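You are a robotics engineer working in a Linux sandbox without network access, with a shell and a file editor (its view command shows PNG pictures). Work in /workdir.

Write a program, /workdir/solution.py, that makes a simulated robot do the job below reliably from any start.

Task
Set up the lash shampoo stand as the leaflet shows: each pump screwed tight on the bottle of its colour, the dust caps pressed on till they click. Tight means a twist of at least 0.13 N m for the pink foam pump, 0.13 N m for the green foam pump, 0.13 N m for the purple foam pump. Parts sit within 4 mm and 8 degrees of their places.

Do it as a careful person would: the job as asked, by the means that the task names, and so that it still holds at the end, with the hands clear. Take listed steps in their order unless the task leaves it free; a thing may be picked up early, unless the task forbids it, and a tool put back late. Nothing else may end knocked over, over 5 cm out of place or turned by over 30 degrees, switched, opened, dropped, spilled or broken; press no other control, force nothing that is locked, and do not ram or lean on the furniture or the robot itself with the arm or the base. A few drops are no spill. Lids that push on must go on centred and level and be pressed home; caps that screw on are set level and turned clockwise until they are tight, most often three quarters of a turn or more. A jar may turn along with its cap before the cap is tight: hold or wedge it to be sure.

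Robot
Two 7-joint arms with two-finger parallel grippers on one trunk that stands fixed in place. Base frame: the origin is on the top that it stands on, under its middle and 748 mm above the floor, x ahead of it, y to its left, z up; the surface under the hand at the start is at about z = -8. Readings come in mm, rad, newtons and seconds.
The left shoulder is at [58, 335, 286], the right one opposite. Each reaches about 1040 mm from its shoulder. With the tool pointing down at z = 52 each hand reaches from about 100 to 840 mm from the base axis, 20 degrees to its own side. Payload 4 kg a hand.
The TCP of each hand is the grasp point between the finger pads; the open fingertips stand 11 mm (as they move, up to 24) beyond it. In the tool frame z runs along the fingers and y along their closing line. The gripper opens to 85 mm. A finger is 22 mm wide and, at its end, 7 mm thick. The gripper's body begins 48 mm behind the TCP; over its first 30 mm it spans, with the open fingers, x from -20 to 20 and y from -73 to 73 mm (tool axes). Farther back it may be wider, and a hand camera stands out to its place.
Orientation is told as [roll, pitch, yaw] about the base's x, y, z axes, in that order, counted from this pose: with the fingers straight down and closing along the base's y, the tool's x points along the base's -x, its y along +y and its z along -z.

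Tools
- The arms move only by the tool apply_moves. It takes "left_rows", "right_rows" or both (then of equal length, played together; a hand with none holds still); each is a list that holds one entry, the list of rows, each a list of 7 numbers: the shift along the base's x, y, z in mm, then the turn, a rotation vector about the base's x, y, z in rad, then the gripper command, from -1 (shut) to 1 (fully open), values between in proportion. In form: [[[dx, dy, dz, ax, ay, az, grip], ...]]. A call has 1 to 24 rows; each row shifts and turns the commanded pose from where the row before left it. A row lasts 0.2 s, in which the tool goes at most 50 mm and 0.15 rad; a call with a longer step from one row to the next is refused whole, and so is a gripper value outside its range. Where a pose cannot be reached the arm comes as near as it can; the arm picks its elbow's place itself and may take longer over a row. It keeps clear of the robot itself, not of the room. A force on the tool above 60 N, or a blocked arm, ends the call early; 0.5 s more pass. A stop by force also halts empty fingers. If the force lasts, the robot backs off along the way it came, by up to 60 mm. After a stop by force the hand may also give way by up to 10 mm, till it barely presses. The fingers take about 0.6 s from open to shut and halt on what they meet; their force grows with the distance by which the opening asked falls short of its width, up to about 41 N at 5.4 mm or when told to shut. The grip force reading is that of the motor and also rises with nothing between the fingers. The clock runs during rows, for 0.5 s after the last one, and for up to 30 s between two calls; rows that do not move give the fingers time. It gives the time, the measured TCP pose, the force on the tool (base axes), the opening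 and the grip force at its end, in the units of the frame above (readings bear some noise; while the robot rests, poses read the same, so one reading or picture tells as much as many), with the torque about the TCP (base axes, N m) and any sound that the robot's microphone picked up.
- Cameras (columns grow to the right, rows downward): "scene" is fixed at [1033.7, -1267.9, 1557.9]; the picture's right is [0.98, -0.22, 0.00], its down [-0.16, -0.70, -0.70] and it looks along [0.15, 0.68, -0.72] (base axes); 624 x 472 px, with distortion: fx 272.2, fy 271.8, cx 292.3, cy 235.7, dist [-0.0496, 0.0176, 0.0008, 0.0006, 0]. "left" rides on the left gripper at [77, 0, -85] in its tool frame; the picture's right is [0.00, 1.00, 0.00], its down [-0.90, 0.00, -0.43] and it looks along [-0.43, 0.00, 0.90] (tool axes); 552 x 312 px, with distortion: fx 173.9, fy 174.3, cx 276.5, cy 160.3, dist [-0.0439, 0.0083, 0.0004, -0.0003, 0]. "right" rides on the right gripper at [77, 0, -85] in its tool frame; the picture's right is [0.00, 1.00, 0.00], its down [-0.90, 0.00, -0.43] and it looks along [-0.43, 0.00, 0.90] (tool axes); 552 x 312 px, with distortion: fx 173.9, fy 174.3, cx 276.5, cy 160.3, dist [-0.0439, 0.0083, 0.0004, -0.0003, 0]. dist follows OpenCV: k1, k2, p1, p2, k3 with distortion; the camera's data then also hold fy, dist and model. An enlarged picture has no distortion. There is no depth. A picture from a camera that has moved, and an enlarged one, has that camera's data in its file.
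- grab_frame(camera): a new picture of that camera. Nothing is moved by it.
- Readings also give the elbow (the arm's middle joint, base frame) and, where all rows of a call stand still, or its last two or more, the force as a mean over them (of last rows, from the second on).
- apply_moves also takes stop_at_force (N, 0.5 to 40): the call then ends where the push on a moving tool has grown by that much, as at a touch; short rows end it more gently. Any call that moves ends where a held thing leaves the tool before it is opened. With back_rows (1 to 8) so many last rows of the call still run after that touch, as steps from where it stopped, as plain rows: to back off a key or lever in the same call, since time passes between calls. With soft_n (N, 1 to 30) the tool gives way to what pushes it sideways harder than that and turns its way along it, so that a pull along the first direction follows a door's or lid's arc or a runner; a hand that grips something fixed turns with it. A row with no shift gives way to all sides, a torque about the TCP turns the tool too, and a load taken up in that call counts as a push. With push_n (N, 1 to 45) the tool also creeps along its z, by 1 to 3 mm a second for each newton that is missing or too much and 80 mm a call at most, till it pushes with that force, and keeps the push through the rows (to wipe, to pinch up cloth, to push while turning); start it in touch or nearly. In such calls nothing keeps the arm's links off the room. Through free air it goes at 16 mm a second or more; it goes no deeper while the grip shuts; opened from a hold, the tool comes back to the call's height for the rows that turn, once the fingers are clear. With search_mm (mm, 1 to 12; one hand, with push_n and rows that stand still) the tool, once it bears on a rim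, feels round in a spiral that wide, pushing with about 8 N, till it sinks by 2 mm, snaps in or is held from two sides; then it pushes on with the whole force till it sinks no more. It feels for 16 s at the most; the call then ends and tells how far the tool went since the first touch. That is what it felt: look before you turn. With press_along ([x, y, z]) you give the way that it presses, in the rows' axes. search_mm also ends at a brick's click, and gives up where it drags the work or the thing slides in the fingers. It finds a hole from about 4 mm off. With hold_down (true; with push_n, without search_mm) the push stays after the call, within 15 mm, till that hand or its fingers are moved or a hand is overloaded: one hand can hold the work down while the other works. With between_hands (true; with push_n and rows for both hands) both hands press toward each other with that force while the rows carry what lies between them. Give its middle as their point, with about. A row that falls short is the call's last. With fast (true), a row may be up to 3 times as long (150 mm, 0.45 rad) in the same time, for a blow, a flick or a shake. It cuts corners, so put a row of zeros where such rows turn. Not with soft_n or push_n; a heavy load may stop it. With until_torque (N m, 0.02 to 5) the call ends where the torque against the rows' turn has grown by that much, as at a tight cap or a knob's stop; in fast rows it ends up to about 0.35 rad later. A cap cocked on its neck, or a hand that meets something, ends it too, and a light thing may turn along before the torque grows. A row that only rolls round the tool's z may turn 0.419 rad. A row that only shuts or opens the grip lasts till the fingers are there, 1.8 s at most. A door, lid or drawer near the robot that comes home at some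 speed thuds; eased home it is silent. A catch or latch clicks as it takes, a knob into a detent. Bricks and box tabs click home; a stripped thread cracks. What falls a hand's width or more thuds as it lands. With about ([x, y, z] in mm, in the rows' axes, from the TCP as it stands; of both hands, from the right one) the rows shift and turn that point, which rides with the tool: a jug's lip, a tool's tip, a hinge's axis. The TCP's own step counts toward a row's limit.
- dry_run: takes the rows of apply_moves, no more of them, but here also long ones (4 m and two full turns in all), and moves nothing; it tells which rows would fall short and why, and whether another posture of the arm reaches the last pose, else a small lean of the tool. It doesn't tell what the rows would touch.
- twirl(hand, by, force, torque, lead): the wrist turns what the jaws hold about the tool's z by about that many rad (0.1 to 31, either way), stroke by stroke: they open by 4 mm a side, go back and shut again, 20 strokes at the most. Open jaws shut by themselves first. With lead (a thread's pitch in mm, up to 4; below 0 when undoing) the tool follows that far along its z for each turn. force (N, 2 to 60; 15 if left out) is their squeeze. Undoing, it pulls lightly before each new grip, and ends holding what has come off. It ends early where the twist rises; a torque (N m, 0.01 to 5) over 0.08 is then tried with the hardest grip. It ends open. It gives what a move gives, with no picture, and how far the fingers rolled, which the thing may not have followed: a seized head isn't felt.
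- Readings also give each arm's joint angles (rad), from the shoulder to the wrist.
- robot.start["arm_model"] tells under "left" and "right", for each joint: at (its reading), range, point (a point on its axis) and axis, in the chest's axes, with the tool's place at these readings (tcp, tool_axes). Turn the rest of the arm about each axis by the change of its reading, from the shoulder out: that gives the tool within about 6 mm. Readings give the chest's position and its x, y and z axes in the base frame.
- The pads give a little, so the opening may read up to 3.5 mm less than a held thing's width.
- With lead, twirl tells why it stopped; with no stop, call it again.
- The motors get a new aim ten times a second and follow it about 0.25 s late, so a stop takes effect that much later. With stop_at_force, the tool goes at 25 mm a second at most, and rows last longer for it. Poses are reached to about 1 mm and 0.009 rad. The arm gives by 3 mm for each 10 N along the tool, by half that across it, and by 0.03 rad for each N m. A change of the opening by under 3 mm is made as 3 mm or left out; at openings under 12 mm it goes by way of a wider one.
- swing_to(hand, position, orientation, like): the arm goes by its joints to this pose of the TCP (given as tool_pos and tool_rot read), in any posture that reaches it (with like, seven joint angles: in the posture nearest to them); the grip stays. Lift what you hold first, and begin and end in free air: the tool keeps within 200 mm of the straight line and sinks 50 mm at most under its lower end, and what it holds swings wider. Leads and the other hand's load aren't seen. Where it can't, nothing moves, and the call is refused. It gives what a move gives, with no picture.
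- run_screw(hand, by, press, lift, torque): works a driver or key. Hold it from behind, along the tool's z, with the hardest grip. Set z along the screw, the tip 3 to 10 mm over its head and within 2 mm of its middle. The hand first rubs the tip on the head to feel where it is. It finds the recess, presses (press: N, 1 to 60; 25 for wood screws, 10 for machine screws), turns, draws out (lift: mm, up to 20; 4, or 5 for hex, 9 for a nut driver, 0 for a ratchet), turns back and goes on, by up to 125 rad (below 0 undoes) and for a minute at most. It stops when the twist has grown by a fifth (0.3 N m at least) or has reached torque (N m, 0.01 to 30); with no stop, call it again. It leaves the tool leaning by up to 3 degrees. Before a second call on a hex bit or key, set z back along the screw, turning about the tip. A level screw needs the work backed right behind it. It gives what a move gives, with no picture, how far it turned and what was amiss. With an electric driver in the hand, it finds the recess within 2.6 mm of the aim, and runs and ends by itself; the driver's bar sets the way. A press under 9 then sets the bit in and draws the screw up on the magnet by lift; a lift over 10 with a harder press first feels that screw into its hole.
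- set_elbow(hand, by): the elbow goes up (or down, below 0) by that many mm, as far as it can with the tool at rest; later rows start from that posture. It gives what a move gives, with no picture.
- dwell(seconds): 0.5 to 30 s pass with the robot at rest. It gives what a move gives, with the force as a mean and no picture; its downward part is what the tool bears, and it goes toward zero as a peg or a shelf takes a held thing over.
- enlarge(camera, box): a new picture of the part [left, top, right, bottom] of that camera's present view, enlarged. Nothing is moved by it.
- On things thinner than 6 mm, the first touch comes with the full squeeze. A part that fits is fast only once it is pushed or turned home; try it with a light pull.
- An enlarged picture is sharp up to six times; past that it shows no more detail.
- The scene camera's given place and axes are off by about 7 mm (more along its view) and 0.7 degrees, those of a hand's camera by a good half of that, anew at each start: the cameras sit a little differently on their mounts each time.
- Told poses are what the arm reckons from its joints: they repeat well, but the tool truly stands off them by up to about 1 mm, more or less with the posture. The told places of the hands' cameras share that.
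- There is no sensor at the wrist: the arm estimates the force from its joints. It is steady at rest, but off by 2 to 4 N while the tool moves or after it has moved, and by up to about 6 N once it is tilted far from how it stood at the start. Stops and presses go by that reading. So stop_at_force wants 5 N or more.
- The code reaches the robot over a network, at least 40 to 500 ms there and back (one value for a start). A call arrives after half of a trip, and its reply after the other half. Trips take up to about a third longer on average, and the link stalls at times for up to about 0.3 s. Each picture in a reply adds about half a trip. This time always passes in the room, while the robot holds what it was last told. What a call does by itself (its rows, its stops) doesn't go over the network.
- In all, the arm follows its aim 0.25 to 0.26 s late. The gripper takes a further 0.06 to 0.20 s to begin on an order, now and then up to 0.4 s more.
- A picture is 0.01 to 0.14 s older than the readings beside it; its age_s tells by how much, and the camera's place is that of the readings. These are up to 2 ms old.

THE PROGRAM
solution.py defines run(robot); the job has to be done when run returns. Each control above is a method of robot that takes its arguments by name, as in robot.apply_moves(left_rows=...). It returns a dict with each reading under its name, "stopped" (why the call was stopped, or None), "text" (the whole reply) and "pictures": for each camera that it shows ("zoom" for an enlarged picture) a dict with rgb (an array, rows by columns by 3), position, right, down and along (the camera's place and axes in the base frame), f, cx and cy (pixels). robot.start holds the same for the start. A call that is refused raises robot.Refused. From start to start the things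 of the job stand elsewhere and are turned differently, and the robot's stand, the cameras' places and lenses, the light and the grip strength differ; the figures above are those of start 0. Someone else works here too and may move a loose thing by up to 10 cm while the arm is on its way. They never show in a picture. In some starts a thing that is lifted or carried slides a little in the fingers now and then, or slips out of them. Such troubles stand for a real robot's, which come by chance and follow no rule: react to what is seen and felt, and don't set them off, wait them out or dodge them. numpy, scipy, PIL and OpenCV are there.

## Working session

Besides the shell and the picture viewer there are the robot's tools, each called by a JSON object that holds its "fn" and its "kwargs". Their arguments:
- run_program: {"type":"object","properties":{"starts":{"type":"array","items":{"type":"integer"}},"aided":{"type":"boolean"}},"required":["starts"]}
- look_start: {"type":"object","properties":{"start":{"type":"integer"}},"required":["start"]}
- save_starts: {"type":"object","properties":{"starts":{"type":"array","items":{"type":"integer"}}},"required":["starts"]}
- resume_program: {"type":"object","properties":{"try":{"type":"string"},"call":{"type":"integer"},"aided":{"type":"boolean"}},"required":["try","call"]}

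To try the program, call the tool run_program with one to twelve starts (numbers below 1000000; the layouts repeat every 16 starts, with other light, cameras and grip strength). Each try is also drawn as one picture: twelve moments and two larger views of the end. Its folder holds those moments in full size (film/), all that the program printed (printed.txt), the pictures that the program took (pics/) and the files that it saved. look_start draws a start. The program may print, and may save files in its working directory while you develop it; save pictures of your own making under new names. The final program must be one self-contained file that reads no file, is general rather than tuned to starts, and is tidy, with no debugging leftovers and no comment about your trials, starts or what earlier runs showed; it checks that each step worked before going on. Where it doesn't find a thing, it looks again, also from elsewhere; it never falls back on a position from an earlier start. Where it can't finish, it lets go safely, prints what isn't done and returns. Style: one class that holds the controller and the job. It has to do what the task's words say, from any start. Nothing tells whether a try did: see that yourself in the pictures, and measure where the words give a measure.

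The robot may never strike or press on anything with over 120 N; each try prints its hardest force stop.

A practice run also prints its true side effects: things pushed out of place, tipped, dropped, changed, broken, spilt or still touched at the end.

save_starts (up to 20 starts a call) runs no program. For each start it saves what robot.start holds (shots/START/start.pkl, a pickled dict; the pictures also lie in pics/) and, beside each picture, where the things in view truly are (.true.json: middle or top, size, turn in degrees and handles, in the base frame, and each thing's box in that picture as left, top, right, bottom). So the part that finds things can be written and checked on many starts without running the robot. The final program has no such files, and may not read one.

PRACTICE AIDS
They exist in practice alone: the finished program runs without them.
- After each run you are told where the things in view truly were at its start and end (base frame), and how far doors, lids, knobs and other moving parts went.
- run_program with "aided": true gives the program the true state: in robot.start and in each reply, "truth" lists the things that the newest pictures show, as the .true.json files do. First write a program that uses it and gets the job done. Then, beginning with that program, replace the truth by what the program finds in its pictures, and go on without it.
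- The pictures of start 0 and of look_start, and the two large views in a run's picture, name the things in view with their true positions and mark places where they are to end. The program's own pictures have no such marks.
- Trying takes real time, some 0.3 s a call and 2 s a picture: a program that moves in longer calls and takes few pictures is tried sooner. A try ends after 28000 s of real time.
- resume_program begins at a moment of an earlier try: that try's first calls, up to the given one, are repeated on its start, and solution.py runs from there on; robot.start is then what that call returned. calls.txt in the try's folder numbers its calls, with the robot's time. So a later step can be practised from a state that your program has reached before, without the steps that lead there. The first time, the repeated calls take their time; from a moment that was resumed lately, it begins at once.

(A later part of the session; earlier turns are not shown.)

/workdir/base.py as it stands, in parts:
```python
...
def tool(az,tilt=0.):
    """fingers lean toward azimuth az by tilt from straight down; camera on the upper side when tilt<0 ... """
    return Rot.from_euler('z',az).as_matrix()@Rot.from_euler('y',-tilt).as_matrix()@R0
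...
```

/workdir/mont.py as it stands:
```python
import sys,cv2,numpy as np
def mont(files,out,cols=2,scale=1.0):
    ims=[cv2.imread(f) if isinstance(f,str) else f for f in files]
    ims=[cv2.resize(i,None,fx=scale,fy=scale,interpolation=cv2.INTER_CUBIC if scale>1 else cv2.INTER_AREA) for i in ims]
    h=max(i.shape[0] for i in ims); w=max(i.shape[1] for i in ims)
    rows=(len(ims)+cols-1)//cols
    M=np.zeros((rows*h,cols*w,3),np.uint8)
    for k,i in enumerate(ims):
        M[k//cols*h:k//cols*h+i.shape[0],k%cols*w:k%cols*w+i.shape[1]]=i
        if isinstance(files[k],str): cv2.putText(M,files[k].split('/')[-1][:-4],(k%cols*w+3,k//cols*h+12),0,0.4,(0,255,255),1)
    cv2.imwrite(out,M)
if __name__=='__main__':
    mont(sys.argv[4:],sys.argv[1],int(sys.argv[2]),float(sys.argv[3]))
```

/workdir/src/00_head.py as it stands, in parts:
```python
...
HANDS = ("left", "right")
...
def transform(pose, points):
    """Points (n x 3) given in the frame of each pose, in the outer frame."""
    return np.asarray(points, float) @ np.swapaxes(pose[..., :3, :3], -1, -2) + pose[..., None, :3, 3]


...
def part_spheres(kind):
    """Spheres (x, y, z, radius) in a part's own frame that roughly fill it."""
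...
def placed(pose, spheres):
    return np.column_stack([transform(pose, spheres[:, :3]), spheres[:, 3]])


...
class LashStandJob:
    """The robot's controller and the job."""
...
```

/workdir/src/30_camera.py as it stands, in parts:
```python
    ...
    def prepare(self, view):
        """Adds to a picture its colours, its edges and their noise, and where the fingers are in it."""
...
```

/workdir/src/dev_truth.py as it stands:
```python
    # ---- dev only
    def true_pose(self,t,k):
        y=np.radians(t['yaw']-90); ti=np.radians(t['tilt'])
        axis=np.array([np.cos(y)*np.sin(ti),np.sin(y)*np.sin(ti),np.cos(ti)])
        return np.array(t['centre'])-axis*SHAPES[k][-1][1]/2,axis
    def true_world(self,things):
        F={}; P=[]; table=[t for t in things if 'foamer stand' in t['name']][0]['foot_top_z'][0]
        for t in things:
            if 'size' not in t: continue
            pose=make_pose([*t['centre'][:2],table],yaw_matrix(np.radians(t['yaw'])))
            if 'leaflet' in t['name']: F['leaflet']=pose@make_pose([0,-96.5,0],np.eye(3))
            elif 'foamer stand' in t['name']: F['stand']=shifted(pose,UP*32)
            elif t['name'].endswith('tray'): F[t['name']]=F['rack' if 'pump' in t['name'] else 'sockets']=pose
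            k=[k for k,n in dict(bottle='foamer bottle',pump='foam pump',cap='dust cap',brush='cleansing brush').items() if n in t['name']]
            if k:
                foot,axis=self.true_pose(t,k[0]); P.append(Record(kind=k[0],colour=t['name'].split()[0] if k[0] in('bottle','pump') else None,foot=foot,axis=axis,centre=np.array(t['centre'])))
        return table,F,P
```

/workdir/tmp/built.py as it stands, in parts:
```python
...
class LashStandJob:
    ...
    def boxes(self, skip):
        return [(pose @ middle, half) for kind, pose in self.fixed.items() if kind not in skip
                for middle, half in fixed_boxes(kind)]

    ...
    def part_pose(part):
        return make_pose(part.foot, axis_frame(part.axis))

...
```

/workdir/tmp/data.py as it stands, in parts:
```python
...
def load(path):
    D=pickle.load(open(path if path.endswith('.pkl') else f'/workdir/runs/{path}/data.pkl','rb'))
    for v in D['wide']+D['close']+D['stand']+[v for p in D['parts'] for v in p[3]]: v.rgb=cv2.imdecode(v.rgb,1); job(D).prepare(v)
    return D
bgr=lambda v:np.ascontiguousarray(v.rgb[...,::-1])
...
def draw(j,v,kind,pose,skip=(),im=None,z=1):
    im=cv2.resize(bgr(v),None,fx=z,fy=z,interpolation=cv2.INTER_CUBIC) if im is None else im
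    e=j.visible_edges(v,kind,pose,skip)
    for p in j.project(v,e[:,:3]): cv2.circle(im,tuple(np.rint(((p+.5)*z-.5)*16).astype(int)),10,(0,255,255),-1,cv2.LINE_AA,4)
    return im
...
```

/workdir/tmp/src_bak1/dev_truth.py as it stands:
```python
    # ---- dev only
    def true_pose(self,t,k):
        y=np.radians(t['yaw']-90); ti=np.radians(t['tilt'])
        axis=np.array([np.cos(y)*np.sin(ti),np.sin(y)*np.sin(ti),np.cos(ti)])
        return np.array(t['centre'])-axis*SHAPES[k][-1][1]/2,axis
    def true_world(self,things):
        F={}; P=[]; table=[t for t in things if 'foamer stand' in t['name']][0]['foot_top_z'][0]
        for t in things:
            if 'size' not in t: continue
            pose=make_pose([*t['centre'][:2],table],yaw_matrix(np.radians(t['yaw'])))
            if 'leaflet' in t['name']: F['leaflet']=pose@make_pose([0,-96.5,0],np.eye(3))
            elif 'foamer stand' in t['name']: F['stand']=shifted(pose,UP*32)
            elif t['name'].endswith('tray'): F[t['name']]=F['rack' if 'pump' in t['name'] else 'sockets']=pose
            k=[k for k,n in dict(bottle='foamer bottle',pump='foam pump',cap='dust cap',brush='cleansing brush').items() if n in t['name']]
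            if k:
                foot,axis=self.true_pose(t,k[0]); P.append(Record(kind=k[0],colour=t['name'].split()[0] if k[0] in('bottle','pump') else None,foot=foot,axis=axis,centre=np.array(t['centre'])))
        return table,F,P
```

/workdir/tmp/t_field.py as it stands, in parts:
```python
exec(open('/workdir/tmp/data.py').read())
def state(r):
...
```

{"fn": "run_program", "kwargs": {"starts": [32,33], "aided": true}}

```text
start 32: the program ran to its end; ended at 385 s after 379 calls; force stops 0; side effects: none; picture: runs/029_start32/film.png
truly, at the start (base frame, mm): foamer stand middle [460.0, -53.0, 8.0], turned -64.0 degrees; pink foamer bottle middle [366.0, -166.0, 45.0], turned 146.0 degrees; green foamer bottle middle [418.0, -305.0, 45.0], turned 46.0 degrees; purple foamer bottle middle [239.0, -175.0, 45.0], turned -148.0 degrees; cleansing brush middle [252.0, -246.0, 47.0], turned 49.0 degrees; cleansing brush middle [305.0, -186.0, 47.0], turned 49.0 degrees; pink foam pump middle [836.0, 364.0, 17.0], turned -125.0 degrees; clear dust cap middle [645.0, 1.0, 9.0], turned 4.0 degrees; green foam pump middle [544.0, 366.0, 17.0], turned -15.0 degrees; clear dust cap middle [742.0, 120.0, 15.0], turned 68.0 degrees; purple foam pump middle [641.0, 204.0, 16.0], turned -23.0 degrees; clear dust cap middle [781.0, 159.0, 15.0], turned 126.0 degrees; bottle tray middle [324.0, -255.0, 7.0], turned 49.0 degrees; lash shampoo stand leaflet middle [253.0, 150.0, 124.0], turned 43.0 degrees; pump tray middle [673.0, 182.0, 33.0], turned 48.0 degrees; pink staff t-shirt middle [344.0, 597.0, 40.0], its own corners (two of the hem, then the upper outer ends) [[420.0, 541.0, 0.0], [324.0, 590.0, -2.0], [490.0, 640.0, 8.0], [356.0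, 507.0, -2.0]], the middle of its top edge [283.0, 695.0, 1.0], 12% lying open
truly, at the end (base frame, mm): foamer stand middle [460.0, -53.0, 8.0], turned -64.0 degrees; pink foamer bottle middle [441.0, 14.0, 47.0], turned 145.0 degrees; green foamer bottle middle [432.0, -145.0, 13.0], turned 22.0 degrees; purple foamer bottle middle [500.0, -109.0, 47.0], turned -153.0 degrees; cleansing brush middle [252.0, -246.0, 47.0], turned 49.0 degrees; cleansing brush middle [305.0, -186.0, 47.0], turned 49.0 degrees; pink foam pump middle [836.0, 364.0, 17.0], turned -125.0 degrees; clear dust cap middle [645.0, 1.0, 9.0], turned 4.0 degrees; green foam pump middle [544.0, 366.0, 17.0], turned -15.0 degrees; clear dust cap middle [742.0, 120.0, 15.0], turned 68.0 degrees; purple foam pump middle [641.0, 204.0, 16.0], turned -23.0 degrees; clear dust cap middle [781.0, 159.0, 15.0], turned 126.0 degrees; pink staff t-shirt middle [344.0, 597.0, 40.0], its own corners (two of the hem, then the upper outer ends) [[420.0, 541.0, 0.0], [324.0, 590.0, -2.0], [490.0, 640.0, 8.0], [356.0, 507.0, -2.0]], the middle of its top edge [283.0, 695.0, 1.0], 12% lying open; linen tub middle [353.0, 620.0, 34.0], turned 48.0 degrees
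truly, parts that move: blonde brow powder case lid turns from 0 (shut) to 105 (open) degrees: -0 at the start, -0 to -0 on the way, -0 at the end; rose blush compact lid turns from 0 (shut) to 105 (open) degrees: -0 at the start, -0 to -0 on the way, -0 at the end; nude eye palette lid turns from 0 (shut) to 105 (open) degrees: 105 at the start, 105 to 105 on the way, 105 at the end
5] moved [ 0.2 -0.   0.2] err [-0.2 -0.5  0.2] tilt 94/96 yaw 22.0
[341 341s cpu40] take green bottle
[341 341s cpu41] take green bottle
[341 341s cpu41] take green bottle
Setback: found no way to grip the green bottle.
[341 341s cpu41] back_off
[342 344s cpu41] == install green bottle
[342 344s cpu41] locate green bottle
[348 348s cpu41]  recognise green bottle 4.0 [345, 348] True 0.43 col 1.00 [ 427.8 -137.2   12.6] moved [ 0.4 -0.1  0.2] err [ 0.1 -0.7  0.4] tilt 95/96 yaw 22.0
[348 348s cpu41] take green bottle
[348 348s cpu42] take green bottle
[348 348s cpu42] take green bottle
Setback: found no way to grip the green bottle.
[348 348s cpu42] back_off
[349 351s cpu42] == install green bottle
[349 351s cpu42] locate green bottle
[355 355s cpu42]  recognise green bottle 4.0 [352, 355] True 0.41 col 1.00 [ 427.6 -137.    12.6] moved [-0.2  0.3 -0.1] err [-0.  -0.4  0.4] tilt 95/96 yaw 22.0
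[355 355s cpu42] take green bottle
[355 355s cpu43] take green bottle
[355 355s cpu43] take green bottle
Setback: found no way to grip the green bottle.
[355 355s cpu43] back_off
[356 358s cpu43] == install green bottle
[356 358s cpu43] locate green bottle
[362 363s cpu43]  recognise green bottle 4.0 [359, 362] True 0.47 col 1.00 [ 427.5 -137.    13. ] moved [-0.1 -0.   0.4] err [-0.1 -0.5  0.6] tilt 94/96 yaw 22.0
[362 363s cpu43] take green bottle
[362 363s cpu44] take green bottle
[362 363s cpu44] take green bottle
Setback: found no way to grip the green bottle.
[362 363s cpu44] back_off
[363 366s cpu44] == install green bottle
[363 366s cpu44] locate green bottle
[369 370s cpu44]  recognise green bottle 4.0 [366, 369] True 0.45 col 1.00 [ 427.  -137.2   13.3] moved [-0.6 -0.2  0.3] err [-0.7 -0.6  1. ] tilt 94/96 yaw 22.0
[369 370s cpu45] take green bottle
[369 370s cpu45] take green bottle
[369 370s cpu45] take green bottle
Setback: found no way to grip the green bottle.
[369 370s cpu45] back_off
[370 373s cpu45] == install green bottle
[370 373s cpu45] locate green bottle
[376 377s cpu46]  recognise green bottle 4.0 [373, 376] True 0.45 col 1.00 [ 427.6 -136.7   13.6] moved [0.7 0.5 0.3] err [-0.1 -0.2  1.3] tilt 94/96 yaw 22.0
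[376 377s cpu46] take green bottle
[376 377s cpu47] take green bottle
[376 377s cpu47] take green bottle
Setback: found no way to grip the green bottle.
[376 377s cpu47] back_off
[377 380s cpu47] == clear_hand left
[379 385s cpu47] == clear_hand right
Not done: green bottle, pink pump, green pump, purple pump, brush, brush, cap, cap, cap.

start 33: the program ran to its end; ended at 912 s after 647 calls; force stops 0; side effects: none; picture: runs/029_start33/film.png
truly, at the start (base frame, mm): foamer stand middle [489.0, -35.0, 11.0], turned 59.0 degrees; pink foamer bottle middle [155.0, -199.0, 48.0], turned 99.0 degrees; green foamer bottle middle [265.0, -316.0, 48.0], turned 75.0 degrees; purple foamer bottle middle [377.0, -270.0, 48.0], turned 168.0 degrees; cleansing brush middle [221.0, -186.0, 50.0], turned 41.0 degrees; cleansing brush middle [282.0, -134.0, 50.0], turned 41.0 degrees; pink foam pump middle [768.0, 318.0, 13.0], turned 119.0 degrees; clear dust cap middle [674.0, 140.0, 18.0], turned -30.0 degrees; green foam pump middle [706.0, 243.0, 26.0], turned 176.0 degrees; clear dust cap middle [720.0, 98.0, 18.0], turned 145.0 degrees; purple foam pump middle [607.0, 112.0, 26.0], turned -3.0 degrees; clear dust cap middle [816.0, 165.0, 18.0], turned -150.0 degrees; bottle tray middle [291.0, -206.0, 10.0], turned 41.0 degrees; lash shampoo stand leaflet middle [233.0, 162.0, 128.0], turned 41.0 degrees; pump tray middle [695.0, 199.0, 36.0], turned 43.0 degrees
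truly, at the end (base frame, mm): foamer stand middle [491.0, -34.0, 11.0], turned 59.0 degrees; pink foamer bottle middle [445.0, -87.0, 50.0], turned 81.0 degrees; green foamer bottle middle [481.0, -28.0, 50.0], turned 49.0 degrees; purple foamer bottle middle [517.0, 31.0, 50.0], turned 163.0 degrees; cleansing brush middle [282.0, -134.0, 50.0], turned 41.0 degrees; pink foam pump middle [445.0, -87.0, 72.0], turned 15.0 degrees; clear dust cap middle [674.0, 140.0, 18.0], turned -30.0 degrees; green foam pump middle [481.0, -28.0, 72.0], turned -167.0 degrees; clear dust cap middle [720.0, 98.0, 18.0], turned 145.0 degrees; purple foam pump middle [607.0, 112.0, 26.0], turned -3.0 degrees; clear dust cap middle [816.0, 165.0, 18.0], turned -150.0 degrees; pink staff t-shirt middle [403.0, 641.0, 44.0], its own corners (two of the hem, then the upper outer ends) [[474.0, 578.0, 3.0], [382.0, 636.0, 1.0], [552.0, 672.0, 12.0], [408.0, 550.0, 1.0]], the middle of its top edge [351.0, 743.0, 5.0], 12% lying open; linen tub middle [414.0, 662.0, 37.0], turned 43.0 degrees
truly, parts that move: blonde brow powder case lid turns from 0 (shut) to 105 (open) degrees: -0 at the start, -0 to -0 on the way, -0 at the end; rose blush compact lid turns from 0 (shut) to 105 (open) degrees: -0 at the start, -0 to -0 on the way, -0 at the end; nude eye palette lid turns from 0 (shut) to 105 (open) degrees: 105 at the start, 105 to 105 on the way, 105 at the end
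urple pump.
[630 885s cpu64] back_off
[631 889s cpu64] == install purple pump
[631 889s cpu64] locate purple pump
[637 894s cpu65]  recognise purple pump 4.0 [634, 637] True 0.36 col 1.00 [615.6 119.7  24.3] moved [ 0.1 -0.1  1.2] err [-0.6  1.4  1.4] tilt 105/105 yaw -3.0
[637 894s cpu65]  recognise cap 2.0 [634, 637] True 0.34 col 1.00 [720.8 100.   21.3] moved [ 0.2 -0.3 -0.5] err [ 0.8  2.  -0.1] tilt 0/0 yaw 145.0
[637 894s cpu65]  recognise cap 2.0 [634, 637] True 0.28 col 1.00 [674.7 141.7  21.3] moved [ 0.3  0.  -0.7] err [ 0.7  1.7 -0.1] tilt 0/0 yaw -30.0
[637 894s cpu65] take purple pump
[637 894s cpu65] take purple pump
[637 894s cpu65]  grasp left st77 sl102 side1 d16 c4.5 None
[637 894s cpu65]  grasp left st77 sl102 side-1 d16 c4.5 None
[637 894s cpu66]  grasp left st38 sl114 side1 d16 c5.6 None
[637 894s cpu66]  grasp right st38 sl114 side1 d16 c6.0 None
[637 894s cpu66]  grasp left st38 sl102 side-1 d16 c6.1 None
[637 894s cpu66]  grasp left st38 sl102 side-1 d16 c6.4 None
[637 894s cpu66]  grasp right st38 sl114 side1 d16 c6.9 None
[637 894s cpu66]  grasp right st38 sl114 side1 d16 c6.9 None
[637 894s cpu66]  grasp right st38 sl114 side-1 d16 c7.6 None
[637 894s cpu66]  grasp left st38 sl126 side1 d21 c8.2 None
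[637 894s cpu66] take purple pump
Setback: found no way to grip the purple pump.
[637 894s cpu66] back_off
[638 898s cpu66] == install purple pump
[638 898s cpu66] locate purple pump
[644 902s cpu66]  recognise purple pump 4.0 [641, 644] True 0.38 col 1.00 [615.5 119.9  22.7] moved [-0.   0.2 -1.6] err [-0.6  1.5 -0.4] tilt 105/105 yaw -3.0
[644 902s cpu66] take purple pump
[644 902s cpu67] take purple pump
[644 902s cpu67]  grasp left st77 sl102 side1 d16 c5.3 None
[644 902s cpu67]  grasp left st77 sl102 side-1 d16 c5.3 None
[644 902s cpu67]  grasp left st38 sl114 side1 d16 c5.7 None
[644 902s cpu67]  grasp right st38 sl114 side1 d16 c6.1 None
[644 902s cpu67]  grasp left st38 sl102 side-1 d16 c6.1 None
[644 902s cpu68]  grasp left st38 sl102 side-1 d16 c6.4 None
[644 902s cpu68]  grasp right st38 sl114 side1 d16 c6.9 None
[644 902s cpu68]  grasp right st38 sl114 side1 d16 c7.0 None
[644 902s cpu68]  grasp right st38 sl114 side-1 d16 c7.6 None
[644 902s cpu68]  grasp right st38 sl114 side1 d16 c8.5 None
[644 902s cpu68] take purple pump
Setback: found no way to grip the purple pump.
[644 902s cpu68] back_off
[645 906s cpu68] == clear_hand left
[645 906s cpu68] == clear_hand right
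Not done: purple pump, brush, brush, cap, cap, cap.
```

```bash
cd /workdir; head -75 runs/029_start32/printed.txt | cut -c1-220
```

```text
[0 0s cpu0] == get_bearings
[2 2s cpu0] survey_table
[174 150s cpu18] search pink bottle 32 [(0.37, [365.0, -166.0, 54.0], 1.0), (0.12, [243.0, 76.0, 40.0], 1.0), (0.04, [460.0, 614.0, 53.0], 1.0), (0.01, [782.0, 344.0, 51.0], 1.0)]
[174 150s cpu18] search green bottle 32 [(0.33, [418.0, -305.0, 54.0], 1.0), (0.07, [271.0, 91.0, 53.0], 1.0), (0.05, [520.0, 339.0, 58.0], 1.0), (0.02, [179.0, -10.0, 51.0], 1.0)]
[174 150s cpu18] search purple bottle 32 [(0.36, [239.0, -175.0, 53.0], 1.0), (0.04, [303.0, 92.0, 50.0], 1.0), (0.03, [633.0, 212.0, 54.0], 1.0), (0.01, [636.0, 151.0, 55.0], 1.0)]
[174 150s cpu23] search pink pump 32 [(0.39, [831.0, 353.0, 16.0], -0.3), (0.39, [831.0, 353.0, 16.0], -0.3), (0.14, [240.0, 96.0, 16.0], 0.3), (0.08, [229.0, 86.0, 17.0], -0.3)]
[174 150s cpu24] search green pump 32 [(0.43, [537.0, 358.0, 14.0], -0.3)]
[174 150s cpu27] search purple pump 32 [(0.37, [651.0, 199.0, 17.0], -0.0), (0.37, [651.0, 199.0, 17.0], -0.0), (0.2, [301.0, 141.0, 17.0], -0.4), (0.15, [292.0, 135.0, 19.0], 0.3)]
[174 150s cpu27] search brush 32 [(0.45, [304.0, -186.0, 58.0], 1.0), (0.39, [252.0, -246.0, 57.0], 1.0), (0.12, [270.0, 104.0, 56.0], 1.0), (0.06, [70.0, -449.0, 51.0], 1.0)]
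[174 150s cpu28] search cap 32 [(0.36, [781.0, 159.0, 18.0], 1.0), (0.34, [742.0, 120.0, 19.0], 1.0), (0.3, [644.0, 1.0, 13.0], 1.0), (0.15, [520.0, 647.0, 14.0], 1.0)]
[174 150s cpu28] table -8.0 {'stand': ([459.0, -53.0], -64), 'leaflet': ([317.0, 81.0], 43), 'rack': ([673.0, 181.0], 48), 'pump tray': ([673.0, 181.0], 48), 'sockets': ([323.0, -255.0], 49), 'bottle tray': ([324.0, -254
[174 150s cpu29] == install green bottle
[174 150s cpu29] locate green bottle
[183 180s cpu29]  recognise green bottle 4.0 [180, 183] True 0.42 col 1.00 [ 417.9 -305.3   54. ] moved [0.  0.1 0.1] err [-0.1 -0.3 -0.5] tilt 0/0 yaw 46.0
[183 180s cpu30] take green bottle
[183 180s cpu30]  grasp right st62 sl0 side1 d6 c0.8 [ 0.  0. 45.]
[186 185s cpu30]  recognise green bottle 1.5 [186] True 0.45 col 1.00 [ 418.1 -305.4   54.3] moved [ 0.3 -0.1  0.2] err [ 0.1 -0.4 -0.2] tilt 0/0 yaw 46.0
[191 190s cpu30]  jaws 30.0 40.1 29.3
[193 192s cpu30] hold slid 0.7 scores 0.39 0.39 w 40.1 err [-0.5  0.1 -1.2] tilt 0/0 yaw 46.0
[193 192s cpu30] carry right
[195 194s cpu30]     ! ['stopped in row 6 (right hand): the held thing left the tool; the commanded pose is now the measured one'] [450.7, -144.1, 108.1] [0.6, -0.5, -0.2]
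Setback: the green bottle slipped out of the fingers.
[195 194s cpu30] back_off
[196 196s cpu31] == install green bottle
[196 196s cpu31] locate green bottle
[200 198s cpu31]     dry run refused right [350.9 -53.3 184.9]
[201 198s cpu31]     dry run refused right [350.9 -53.3 184.9]
[202 198s cpu31]     dry run refused right [350.9 -53.3 184.9]
[203 198s cpu31]     dry run refused right [350.9 -53.3 184.9]
[203 198s cpu31]     no way right [ 439.3 -134.2  230.5] [350.9 -53.3 184.9]
[204 198s cpu31]     dry run refused right [350.  -62.7 189. ]
[205 198s cpu31]     dry run refused right [350.  -62.7 189. ]
[206 198s cpu31]     dry run refused right [350.  -62.7 189. ]
[207 198s cpu31]     dry run refused right [350.  -62.7 189. ]
[207 198s cpu31]     no way right [ 439.3 -134.2  230.5] [350.  -62.7 189. ]
[208 198s cpu31]     dry run refused right [374.7 -46.9 193.3]
[209 198s cpu31]     dry run refused right [374.7 -46.9 193.3]
[210 198s cpu31]     dry run refused right [374.7 -46.9 193.3]
[211 198s cpu31]     dry run refused right [374.7 -46.9 193.3]
[211 198s cpu31]     no way right [ 439.3 -134.2  230.5] [374.7 -46.9 193.3]
[212 198s cpu31]     dry run refused right [355.4 -69.3 194.8]
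[213 198s cpu31]     dry run refused right [355.4 -69.3 194.8]
[214 198s cpu31]     dry run refused right [355.4 -69.3 194.8]
[215 198s cpu31]     dry run refused right [355.4 -69.3 194.8]
[215 198s cpu31]     no way right [ 439.3 -134.2  230.5] [355.4 -69.3 194.8]
[223 211s cpu31]     dry run refused right [458.2 -91.9 224.9]
[224 211s cpu31]     dry run refused right [458.2 -91.9 224.9]
[225 211s cpu31]     dry run refused right [458.2 -91.9 224.9]
[226 211s cpu31]     dry run refused right [458.2 -91.9 224.9]
[226 211s cpu31]     no way right [ 400.  -138.2  225.1] [458.2 -91.9 224.9]
[227 211s cpu31]     dry run refused right [464.8 -24.8 195.5]
[228 211s cpu31]     dry run refused right [464.8 -24.8 195.5]
[229 211s cpu31]     dry run refused right [464.8 -24.8 195.5]
[230 211s cpu31]     dry run refused right [464.8 -24.8 195.5]
[230 211s cpu31]     no way right [ 400.  -138.2  225.1] [464.8 -24.8 195.5]
[235 222s cpu32]  search green bottle 4 [(0.43, [428.0, -137.0, 13.0], -0.1)]
[241 226s cpu32]  recognise green bottle 4.0 [238, 241] True 0.42 col 1.00 [ 427.4 -137.2   12.4] moved [-0.4 -0.5 -0.4] err [-0.3 -0.6  0.1] tilt 94/96 yaw 22.0
[241 226s cpu32]  recognise pink bottle 2.0 [238, 241] True 0.50 col 1.00 [ 365.4 -166.    54. ] moved [ 0.  -0.2 -0.3] err [-0.6  0.  -0.5] tilt 0/0 yaw 146.0
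[241 226s cpu32] take green bottle
[241 226s cpu33] take green bottle
[241 226s cpu33] take green bottle
Setback: found no way to grip the green bottle.
[241 226s cpu33] back_off
[242 229s cpu34] == install pink bottle
[242 229s cpu34] locate pink bottle
[250 241s cpu34]  recognise pink bottle 4.0 [247, 250] True 0.47 col 1.00 [ 365.3 -165.7   54.1] moved [-0.1  0.3  0.1] err [-0.7  0.3 -0.4] tilt 0/0 yaw 146.0
[250 241s cpu34]  recognise green bottle 2.0 [247, 250] True 0.44 col 1.00 [ 427.4 -136.7   12.7] moved [0.1 0.5 0.3] err [-0.2 -0.1  0.3] tilt 94/96 yaw 22.0
[250 241s cpu34]  recognise purple bottle 2.0 [247, 250] True 0.51 col 1.00 [ 239.3 -175.1   54.1] moved [ 0.3 -0.   0.7] err [ 0.3 -0.1 -0.4] tilt 0/0 yaw -148.0
[250 241s cpu34]  recognise brush 2.0 [247, 250] True 0.48 col 1.00 [ 304.4 -185.5   57.2] moved [ 0.   0.3 -0.4] err [-0.6  0.5  0.4] tilt 0/0 yaw 49.0
[250 241s cpu35] take pink bottle
[250 241s cpu35]  grasp left st62 sl0 side1 d6 c0.8 [ 0.  0. 45.]
[256 252s cpu35]  recognise pink bottle 1.5 [256] True 0.50 col 1.00 [ 365.6 -166.    54.6] moved [ 0.3 -0.3  0.5] err [-0.4 -0.   0.1] tilt 0/0 yaw 146.0
[262 259s cpu35]  jaws 30.0 39.1 33.0
[264 260s cpu35] hold slid 1.1 scores 0.42 0.42 w 38.8 err [-0.1  0.2 -0.6] tilt 0/0 yaw 149.0
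[264 260s cpu35] carry left
```

```bash
cd /workdir; awk '/install pink pump|install green pump|install purple pump/{p=1} p' runs/029_start33/printed.txt | grep -v "2.0 \[.*True" | head -130 | cut -c1-200 | sed 's/the force on the tool changed by as much as was asked.*as fa[^]]*/F/'
```

```text
[296 370s cpu37] == install pink pump
[296 370s cpu37] locate pink pump
[302 380s cpu37]  recognise pink pump 4.0 [299, 302] True 0.44 col 1.00 [779.1 323.9  14.2] moved [ 1.5  0.5 -2. ] err [1.  0.4 1.3] tilt 91/90 yaw 119.0
[302 380s cpu37] take pink pump
[302 380s cpu38] take pink pump
[302 380s cpu38]  grasp left st77 sl102 side1 d16 c2.0 [25.  0. 85.]
[305 383s cpu38]  recognise pink pump 1.5 [305] True 0.44 col 1.00 [779.2 324.1  14.4] moved [0.1 0.2 0.2] err [1.1 0.6 1.2] tilt 89/90 yaw 119.0
[311 391s cpu38]  jaws 27.0 36.5 26.4
[315 395s cpu38] hold slid 1.7 scores 0.35 0.38 w 36.5 err [ 1.   0.7 -0.2] tilt 89/90 yaw 119.0
[315 395s cpu38] carry left
[315 395s cpu38] set_down left
[319 404s cpu40]  hold slid 1.2 scores 0.35 0.36 w 36.5 err [ 0.4  0.7 -0.2] tilt 90/91 yaw 23.0
[321 408s cpu40]     ! ["stopped in row 4 (left hand): F] [368.3, -194.1, 35.9] 
[322 409s cpu40]     ! ["stopped in row 1 (left hand): F] [368.4, -194.4, 35.9] 
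[322 409s cpu40]  let_go left
Setback: the pink pump needs a new grip.
[325 413s cpu40] back_off
[326 415s cpu40] == install pink pump
[326 415s cpu40] locate pink pump
[335 430s cpu41]  recognise pink pump 4.0 [332, 335] True 0.51 col 1.00 [ 364.9 -188.9   19.5] moved [-1.1 -0.1  0.9] err [-0.5 -0.3  0.5] tilt 90/90 yaw 23.0
[335 430s cpu41] take pink pump
[335 430s cpu41]  grasp right st77 sl45 side1 d16 c5.0 [ 0.  0. 85.]
[339 437s cpu41]  recognise pink pump 1.5 [339] False 0.30 col 0.52 [ 365.1 -188.6   19.7] moved [0.1 0.3 0.2] err [-0.4 -0.   0.7] tilt 90/90 yaw 23.0
Setback: the pink pump is no longer where it was.
[339 437s cpu41] back_off
[340 440s cpu42] == install pink pump
[340 440s cpu42] locate pink pump
[346 446s cpu42]  recognise pink pump 4.0 [343, 346] True 0.47 col 1.00 [ 365.1 -189.1   18.1] moved [ 0.2 -0.2 -1.4] err [-0.3 -0.5 -0.9] tilt 90/90 yaw 23.0
[346 446s cpu42] take pink pump
[346 446s cpu42]  grasp right st77 sl45 side1 d16 c5.2 [ 0.  0. 85.]
[349 450s cpu43]  recognise pink pump 1.5 [349] False 0.30 col 0.43 [ 364.9 -187.9   19.6] moved [-0.3  1.2  1.4] err [-0.6  0.7  0.5] tilt 90/90 yaw 23.0
[355 458s cpu43]  jaws 27.0 35.9 26.5
[359 462s cpu43] hold slid 1.1 scores 0.05 0.13 w 35.9 err [-0.7  0.3 -0.8] tilt 90/90 yaw 23.0
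[359 462s cpu43] carry right
[363 471s cpu43]  hold slid 6.8 scores 0.18 0.24 w 35.9 err [-0.3  0.  -2.5] tilt 3/2 yaw -143.0
[364 471s cpu43]  stand moved 1.3 score 0.41 err [0.4 0.4 0. ] tilt 0/0 yaw 59.0
[367 473s cpu44]  hold slid 1.5 scores 0.21 0.21 w 35.9 err [-1.   0.6 -2.9] tilt 1/1 yaw -143.0
[368 473s cpu44]  stand moved 0.3 score 0.38 err [0.3 0.1 0. ] tilt 0/0 yaw 59.0
[368 473s cpu44] insert right
[372 481s cpu44]     ! ["stopped in row 13 (right hand): F] [452.7, -94.7, 110.4] 
[373 482s cpu44]     ! ["stopped in row 1 (right hand): F] [453.5, -95.5, 110.3] 
[374 483s cpu44]     ! ["stopped in row 1 (right hand): F] [453.3, -95.4, 110.3] 
[374 483s cpu44] let_go right
[377 487s cpu44] locate pink pump
[383 492s cpu44]  recognise pink pump 4.0 [380, 383] True 0.33 col 1.00 [444.4 -88.7  88.8] moved [-0.2 -0.5  3. ] err [-0.6  0.3  0.3] tilt 0/0 yaw -143.0
[383 492s cpu44] screw pink pump
[386 495s cpu44]  stand moved 0.5 score 0.30 err [0.8 0.3 0. ] tilt 0/0 yaw 59.0
[392 503s cpu44]  jaws 0.0 29.7 31.1
[395 514s cpu44]  stroke right [4.7 1. ] z [444.4 -86.6 125.8] w 29.7 [-0.17] mean -0.170
[401 524s cpu44]  jaws 0.0 29.2 30.6
[404 534s cpu44]  stroke right [4.7 1. ] z [444.9 -87.5 124.4] w 29.2 [0.05] mean 0.050
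[410 545s cpu44]  jaws 0.0 29.2 30.8
[413 556s cpu44]  stroke right [4.7 1. ] z [445.3 -86.3 124.4] w 29.2 [0.18] mean 0.180
[419 566s cpu44]  jaws 0.0 29.2 30.3
[429 578s cpu44]  stroke right [2. 8.] z [444.9 -86.8 125.1] w 29.2 [0.13, 0.15, 0.24, 0.09, 0.3, 0.45, 0.29, 0.32] mean 0.246
[431 580s cpu44] == install green pump
[431 580s cpu44] locate green pump
[439 591s cpu45]  recognise green pump 4.0 [436, 439] True 0.39 col 1.00 [706.7 255.7  23.7] moved [ 0.2  0.3 -0.6] err [0.5 0.7 0.1] tilt 107/106 yaw 176.0
[439 591s cpu45] take green pump
[439 591s cpu45] take green pump
[439 591s cpu45]  grasp left st38 sl138 side1 d16 c6.9 [ -0. -50.  85.]
[443 601s cpu45]  recognise green pump 1.5 [443] True 0.40 col 1.00 [706.9 254.7  22.6] moved [ 0.2 -1.  -1.1] err [ 0.8 -0.4 -1.4] tilt 105/106 yaw 176.0
[449 608s cpu45]  jaws -5.5 4.9 27.8
[453 614s cpu46] hold slid 2.2 scores 0.34 0.36 w 4.9 err [ 0.7 -0.6 -0.5] tilt 107/108 yaw 176.0
[453 614s cpu46] set_down left
[454 614s cpu46]     dry run refused left [ 277.4 -284.9   35. ]
[455 614s cpu46]     dry run refused left [ 277.4 -284.9   35. ]
[456 614s cpu46]     dry run refused left [ 277.4 -284.9   35. ]
[457 614s cpu46]     dry run refused left [ 277.4 -284.9   35. ]
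[457 614s cpu46]     no way left [704.8 166.4 128.4] [ 277.4 -284.9   85. ]
[458 614s cpu46]     dry run refused left [ 229.2 -243.7   35. ]
[459 614s cpu46]     dry run refused left [ 229.2 -243.7   35. ]
[460 614s cpu46]     dry run refused left [ 229.2 -243.7   35. ]
[461 614s cpu46]     dry run refused left [ 229.2 -243.7   35. ]
[461 614s cpu46]     no way left [704.8 166.4 128.4] [ 229.2 -243.7   85. ]
[464 623s cpu46]     ! ['heard: thud', 'stopped in row 12 (left hand): the held thing left the tool; the commanded pose is now the measured one'] [247.5, -294.2, 112.7] [-2.2, -1.1, 4.2]
Setback: the green pump slipped out of the fingers.
[464 623s cpu46] back_off
[465 624s cpu46]  jaws 10.0 10.0 0.1
[466 626s cpu47] == install green pump
[466 626s cpu47] locate green pump
[484 668s cpu48]  search green pump 4 [(0.19, [302.0, -349.0, 19.0], -0.0), (0.18, [302.0, -349.0, 19.0], -0.0), (0.06, [319.0, -357.0, 43.0], -1.0), (0.03, [283.0, -389.0, 76.0], 1.0)]
[492 685s cpu49]  recognise green pump 4.0 [487, 492] True 0.34 col 1.00 [ 302.9 -350.3   18.8] moved [ 1.1 -0.9 -0.6] err [ 1.4 -0.1 -0.3] tilt 90/90 yaw -96.0
[492 685s cpu49] take green pump
[492 685s cpu49]  grasp right st77 sl45 side1 d16 c5.4 [ 0.  0. 85.]
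[495 691s cpu49]  recognise green pump 1.5 [495] False 0.37 col 0.54 [ 302.1 -350.2   19.8] moved [-0.7  0.1  1. ] err [ 0.7 -0.1  0.6] tilt 89/90 yaw -96.0
Setback: the green pump is no longer where it was.
[495 691s cpu49] back_off
[496 693s cpu50] == install green pump
[496 693s cpu50] locate green pump
[502 698s cpu50]  recognise green pump 4.0 [499, 502] True 0.49 col 1.00 [ 301.8 -350.4   19.9] moved [-1.1 -0.1  1.2] err [ 0.3 -0.2  1. ] tilt 90/90 yaw -96.0
[502 698s cpu50] take green pump
[502 698s cpu50]  grasp right st77 sl55 side1 d16 c5.8 [ 0.  0. 85.]
[505 702s cpu50]  recognise green pump 1.5 [505] True 0.36 col 1.00 [ 302.4 -350.    19.3] moved [ 0.6  0.3 -0.6] err [ 0.9  0.2 -0.1] tilt 88/90 yaw -96.0
[511 709s cpu50]  jaws 27.0 36.7 25.3
[515 713s cpu51] hold slid 1.4 scores 0.06 0.15 w 36.7 err [ 2.4 -0.3 -0.5] tilt 88/90 yaw -96.0
[515 713s cpu51] carry right
[519 722s cpu51]  hold slid 1.1 scores 0.08 0.20 w 36.5 err [-1.7  1.4  4.7] tilt 1/2 yaw 34.0
[520 722s cpu51]  stand moved 1.2 score 0.32 err [0.9 0.4 0. ] tilt 0/0 yaw 59.0
[520 722s cpu51] insert right
[524 730s cpu51]     ! ["stopped in row 12 (right hand): F] [490.5, -37.0, 108.5] 
[525 731s cpu51]     ! ["stopped in row 2 (right hand): F] [490.7, -37.0, 108.5] 
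[525 731s cpu51] let_go right
[528 735s cpu51] locate green pump
[534 740s cpu51]  recognise green pump 4.0 [531, 534] True 0.31 col 1.00 [481.1 -29.4  88.4] moved [ 0.  -0.5 -4.1] err [ 1.2  0.7 -0.1] tilt 0/0 yaw 34.0
[534 740s cpu52] screw green pump
[537 743s cpu52]  stand moved 1.3 score 0.25 err [1.9 1.  0. ] tilt 0/0 yaw 59.0
[543 751s cpu52]  jaws 0.0 29.7 31.0
[546 762s cpu52]  stroke right [4.7 1. ] z [481.4 -27.9 127.2] w 29.7 [-0.01] mean -0.010
[552 773s cpu52]  jaws 0.0 29.7 30.4
[555 784s cpu52]  stroke right [4.7 1. ] z [481.5 -27.4 124.6] w 29.7 [0.12] mean 0.120
[561 794s cpu52]  jaws 0.0 29.7 30.6
[564 805s cpu52]  stroke right [4.7 1. ] z [481.4 -27.6 124.4] w 29.7 [0.1] mean 0.100
[570 815s cpu52]  jaws 0.0 29.7 30.4
[580 827s cpu52]  stroke right [2. 8.] z [481.9 -27.4 125.3] w 29.7 [0.24, 0.33, 0.24, 0.35, 0.13, 0.14, 0.19, 0.08] mean 0.213
[582 829s cpu52] == install purple pump
[582 829s cpu52] locate purple pump
[588 834s cpu52]  recognise purple pump 4.0 [585, 588] True 0.39 col 1.00 [615.8 119.7  23. ] moved [-2.5 -0.7 -0.1] err [-0.4  1.4 -0.1] tilt 105/105 yaw -3.0
[588 834s cpu52] take purple pump
[588 834s cpu53] take purple pump
[588 834s cpu53]  grasp left st77 sl102 side1 d16 c5.1 None
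[588 834s cpu53]  grasp left st77 sl102 side-1 d16 c5.1 None
[588 834s cpu53]  grasp left st38 sl114 side1 d16 c5.7 None
[588 834s cpu53]  grasp left st38 sl102 side-1 d16 c6.0 None
[588 834s cpu53]  grasp right st38 sl114 side1 d16 c6.0 None
[588 834s cpu53]  grasp left st38 sl102 side-1 d16 c6.4 None
[588 834s cpu53]  grasp right st38 sl114 side1 d16 c6.9 None
[588 834s cpu53]  grasp right st38 sl114 side1 d16 c7.0 None
[588 834s cpu53]  grasp right st38 sl114 side-1 d16 c7.6 None
[588 834s cpu54]  grasp right st38 sl114 side1 d16 c8.5 None
```

```bash
cd /workdir; cat > tmp/lg.py <<'E'
exec(open('/workdir/tmp/data.py').read())
class Log:
    def __init__(s,run):
        s.ev=[]; f=open(f'/workdir/runs/{run}/log.pkl','rb'); s.field=None; s.raw={}; s.cache={}
        while True:
            try: e=pickle.load(f)
            except (EOFError,pickle.UnpicklingError): break
            if e[0]=='view': s.raw[e[2]['id']]=e[2]
            elif e[0]=='field': s.field=e[2]['field']; s.field.distance=s.field.distance.astype(np.float32)
            else: s.ev.append(e)
    def event(s,n,tag=None,k=0):
        E=[e for e in s.ev if (tag is None or e[0]==tag)]; m=min(E,key=lambda e:abs(e[1]-n))[1]
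        return [e for e in E if e[1]==m][k][2]
    def job(s,n,tag=None,k=0):
        j=LashStandJob.__new__(LashStandJob); j.field=s.field; vars(j).update(pickle.loads(pickle.dumps(s.event(n,tag,k)['state']))); return j
    def view(s,i):
        if i not in s.cache:
            d=dict(s.raw[i]); v=Record(**d); v.rgb=cv2.imdecode(d['jpg'],1); j=s.job(i); j.held={h:None for h in HANDS}; j.prepare(v); v.load=d['load']; s.cache[i]=v
        return s.cache[i]
    def show(s,i,z=1,tag=None):
        v=s.view(i); j=s.job(i,tag); im=cv2.resize(bgr(v),None,fx=z,fy=z,interpolation=cv2.INTER_CUBIC)
        for p in j.parts:
            if p.foot is not None: draw(j,v,p.kind,j.part_pose(p),[p],im,z)
        h=j.held[v.hand]
        if h: draw(j,v,h.part.kind,v.tool@h.in_hand,['load'],im,z)
        cv2.putText(im,str(i),(3,14),0,.5,(0,0,255),1); return im
def plan_view(j,z=3):
    H=(j.field.distance<0).sum(2).T*8.
    im=cv2.applyColorMap(np.uint8(np.clip(H*.85,0,255)),cv2.COLORMAP_TURBO); im[H==0]=0; im=cv2.resize(im,None,fx=z,fy=z,interpolation=0)
    px=lambda q:((q[...,:2]-j.field.origin[:2]+4)/8*z).astype(np.int32)
    for pose,half in j.boxes([]):
        q=transform(pose,np.array([(-1,-1,1),(1,-1,1),(1,1,1),(-1,1,1)])*half); cv2.polylines(im,[px(q)],True,(255,255,255),1)
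    for p in j.parts:
        if p.foot is not None:
            for s in placed(j.part_pose(p),part_spheres(p.kind)): cv2.circle(im,tuple(int(v) for v in px(s)),int(s[3]/8*z),dict(pink=(180,120,255),green=(0,255,0),purple=(255,0,160)).get(p.colour,(200,200,200)),-1)
    return im
E
cat > tmp/sv.py <<'E'
exec(open('/workdir/tmp/lg.py').read())
ims=[]
for a in sys.argv[1:]:
    if 'start' in a: L=Log(a)
    elif a[0]=='r': ims.append(bgr(L.view(int(a[1:]))))
    else: ims.append(L.show(int(a)))
mont(ims,'/workdir/tmp/m.png',3 if len(ims)!=4 else 2,1)
E
python3 tmp/sv.py 029_start32 238 241 029_start33 339 359 363 515 519 585 588; ls -la runs/029_start33; ls runs/029_start33/pics | wc -l
```

```text
total 15500
drwxr-xr-x  4 agent agent     4096 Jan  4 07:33 .
drwxr-xr-x 60 agent agent     4096 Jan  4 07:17 ..
-rw-r--r--  1 agent agent    14120 Jan  1  1970 calls.txt
drwxr-xr-x  2 agent agent     4096 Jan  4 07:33 film
-rw-r--r--  1 agent agent  1510823 Jan  1  1970 film.png
-rw-r--r--  1 agent agent 14187837 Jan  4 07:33 log.pkl
drwxr-xr-x  2 agent agent    12288 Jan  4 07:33 pics
-rw-r--r--  1 agent agent    27041 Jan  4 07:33 printed.txt
-rw-r--r--  1 agent agent    95525 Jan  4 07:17 solution.py
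320
```

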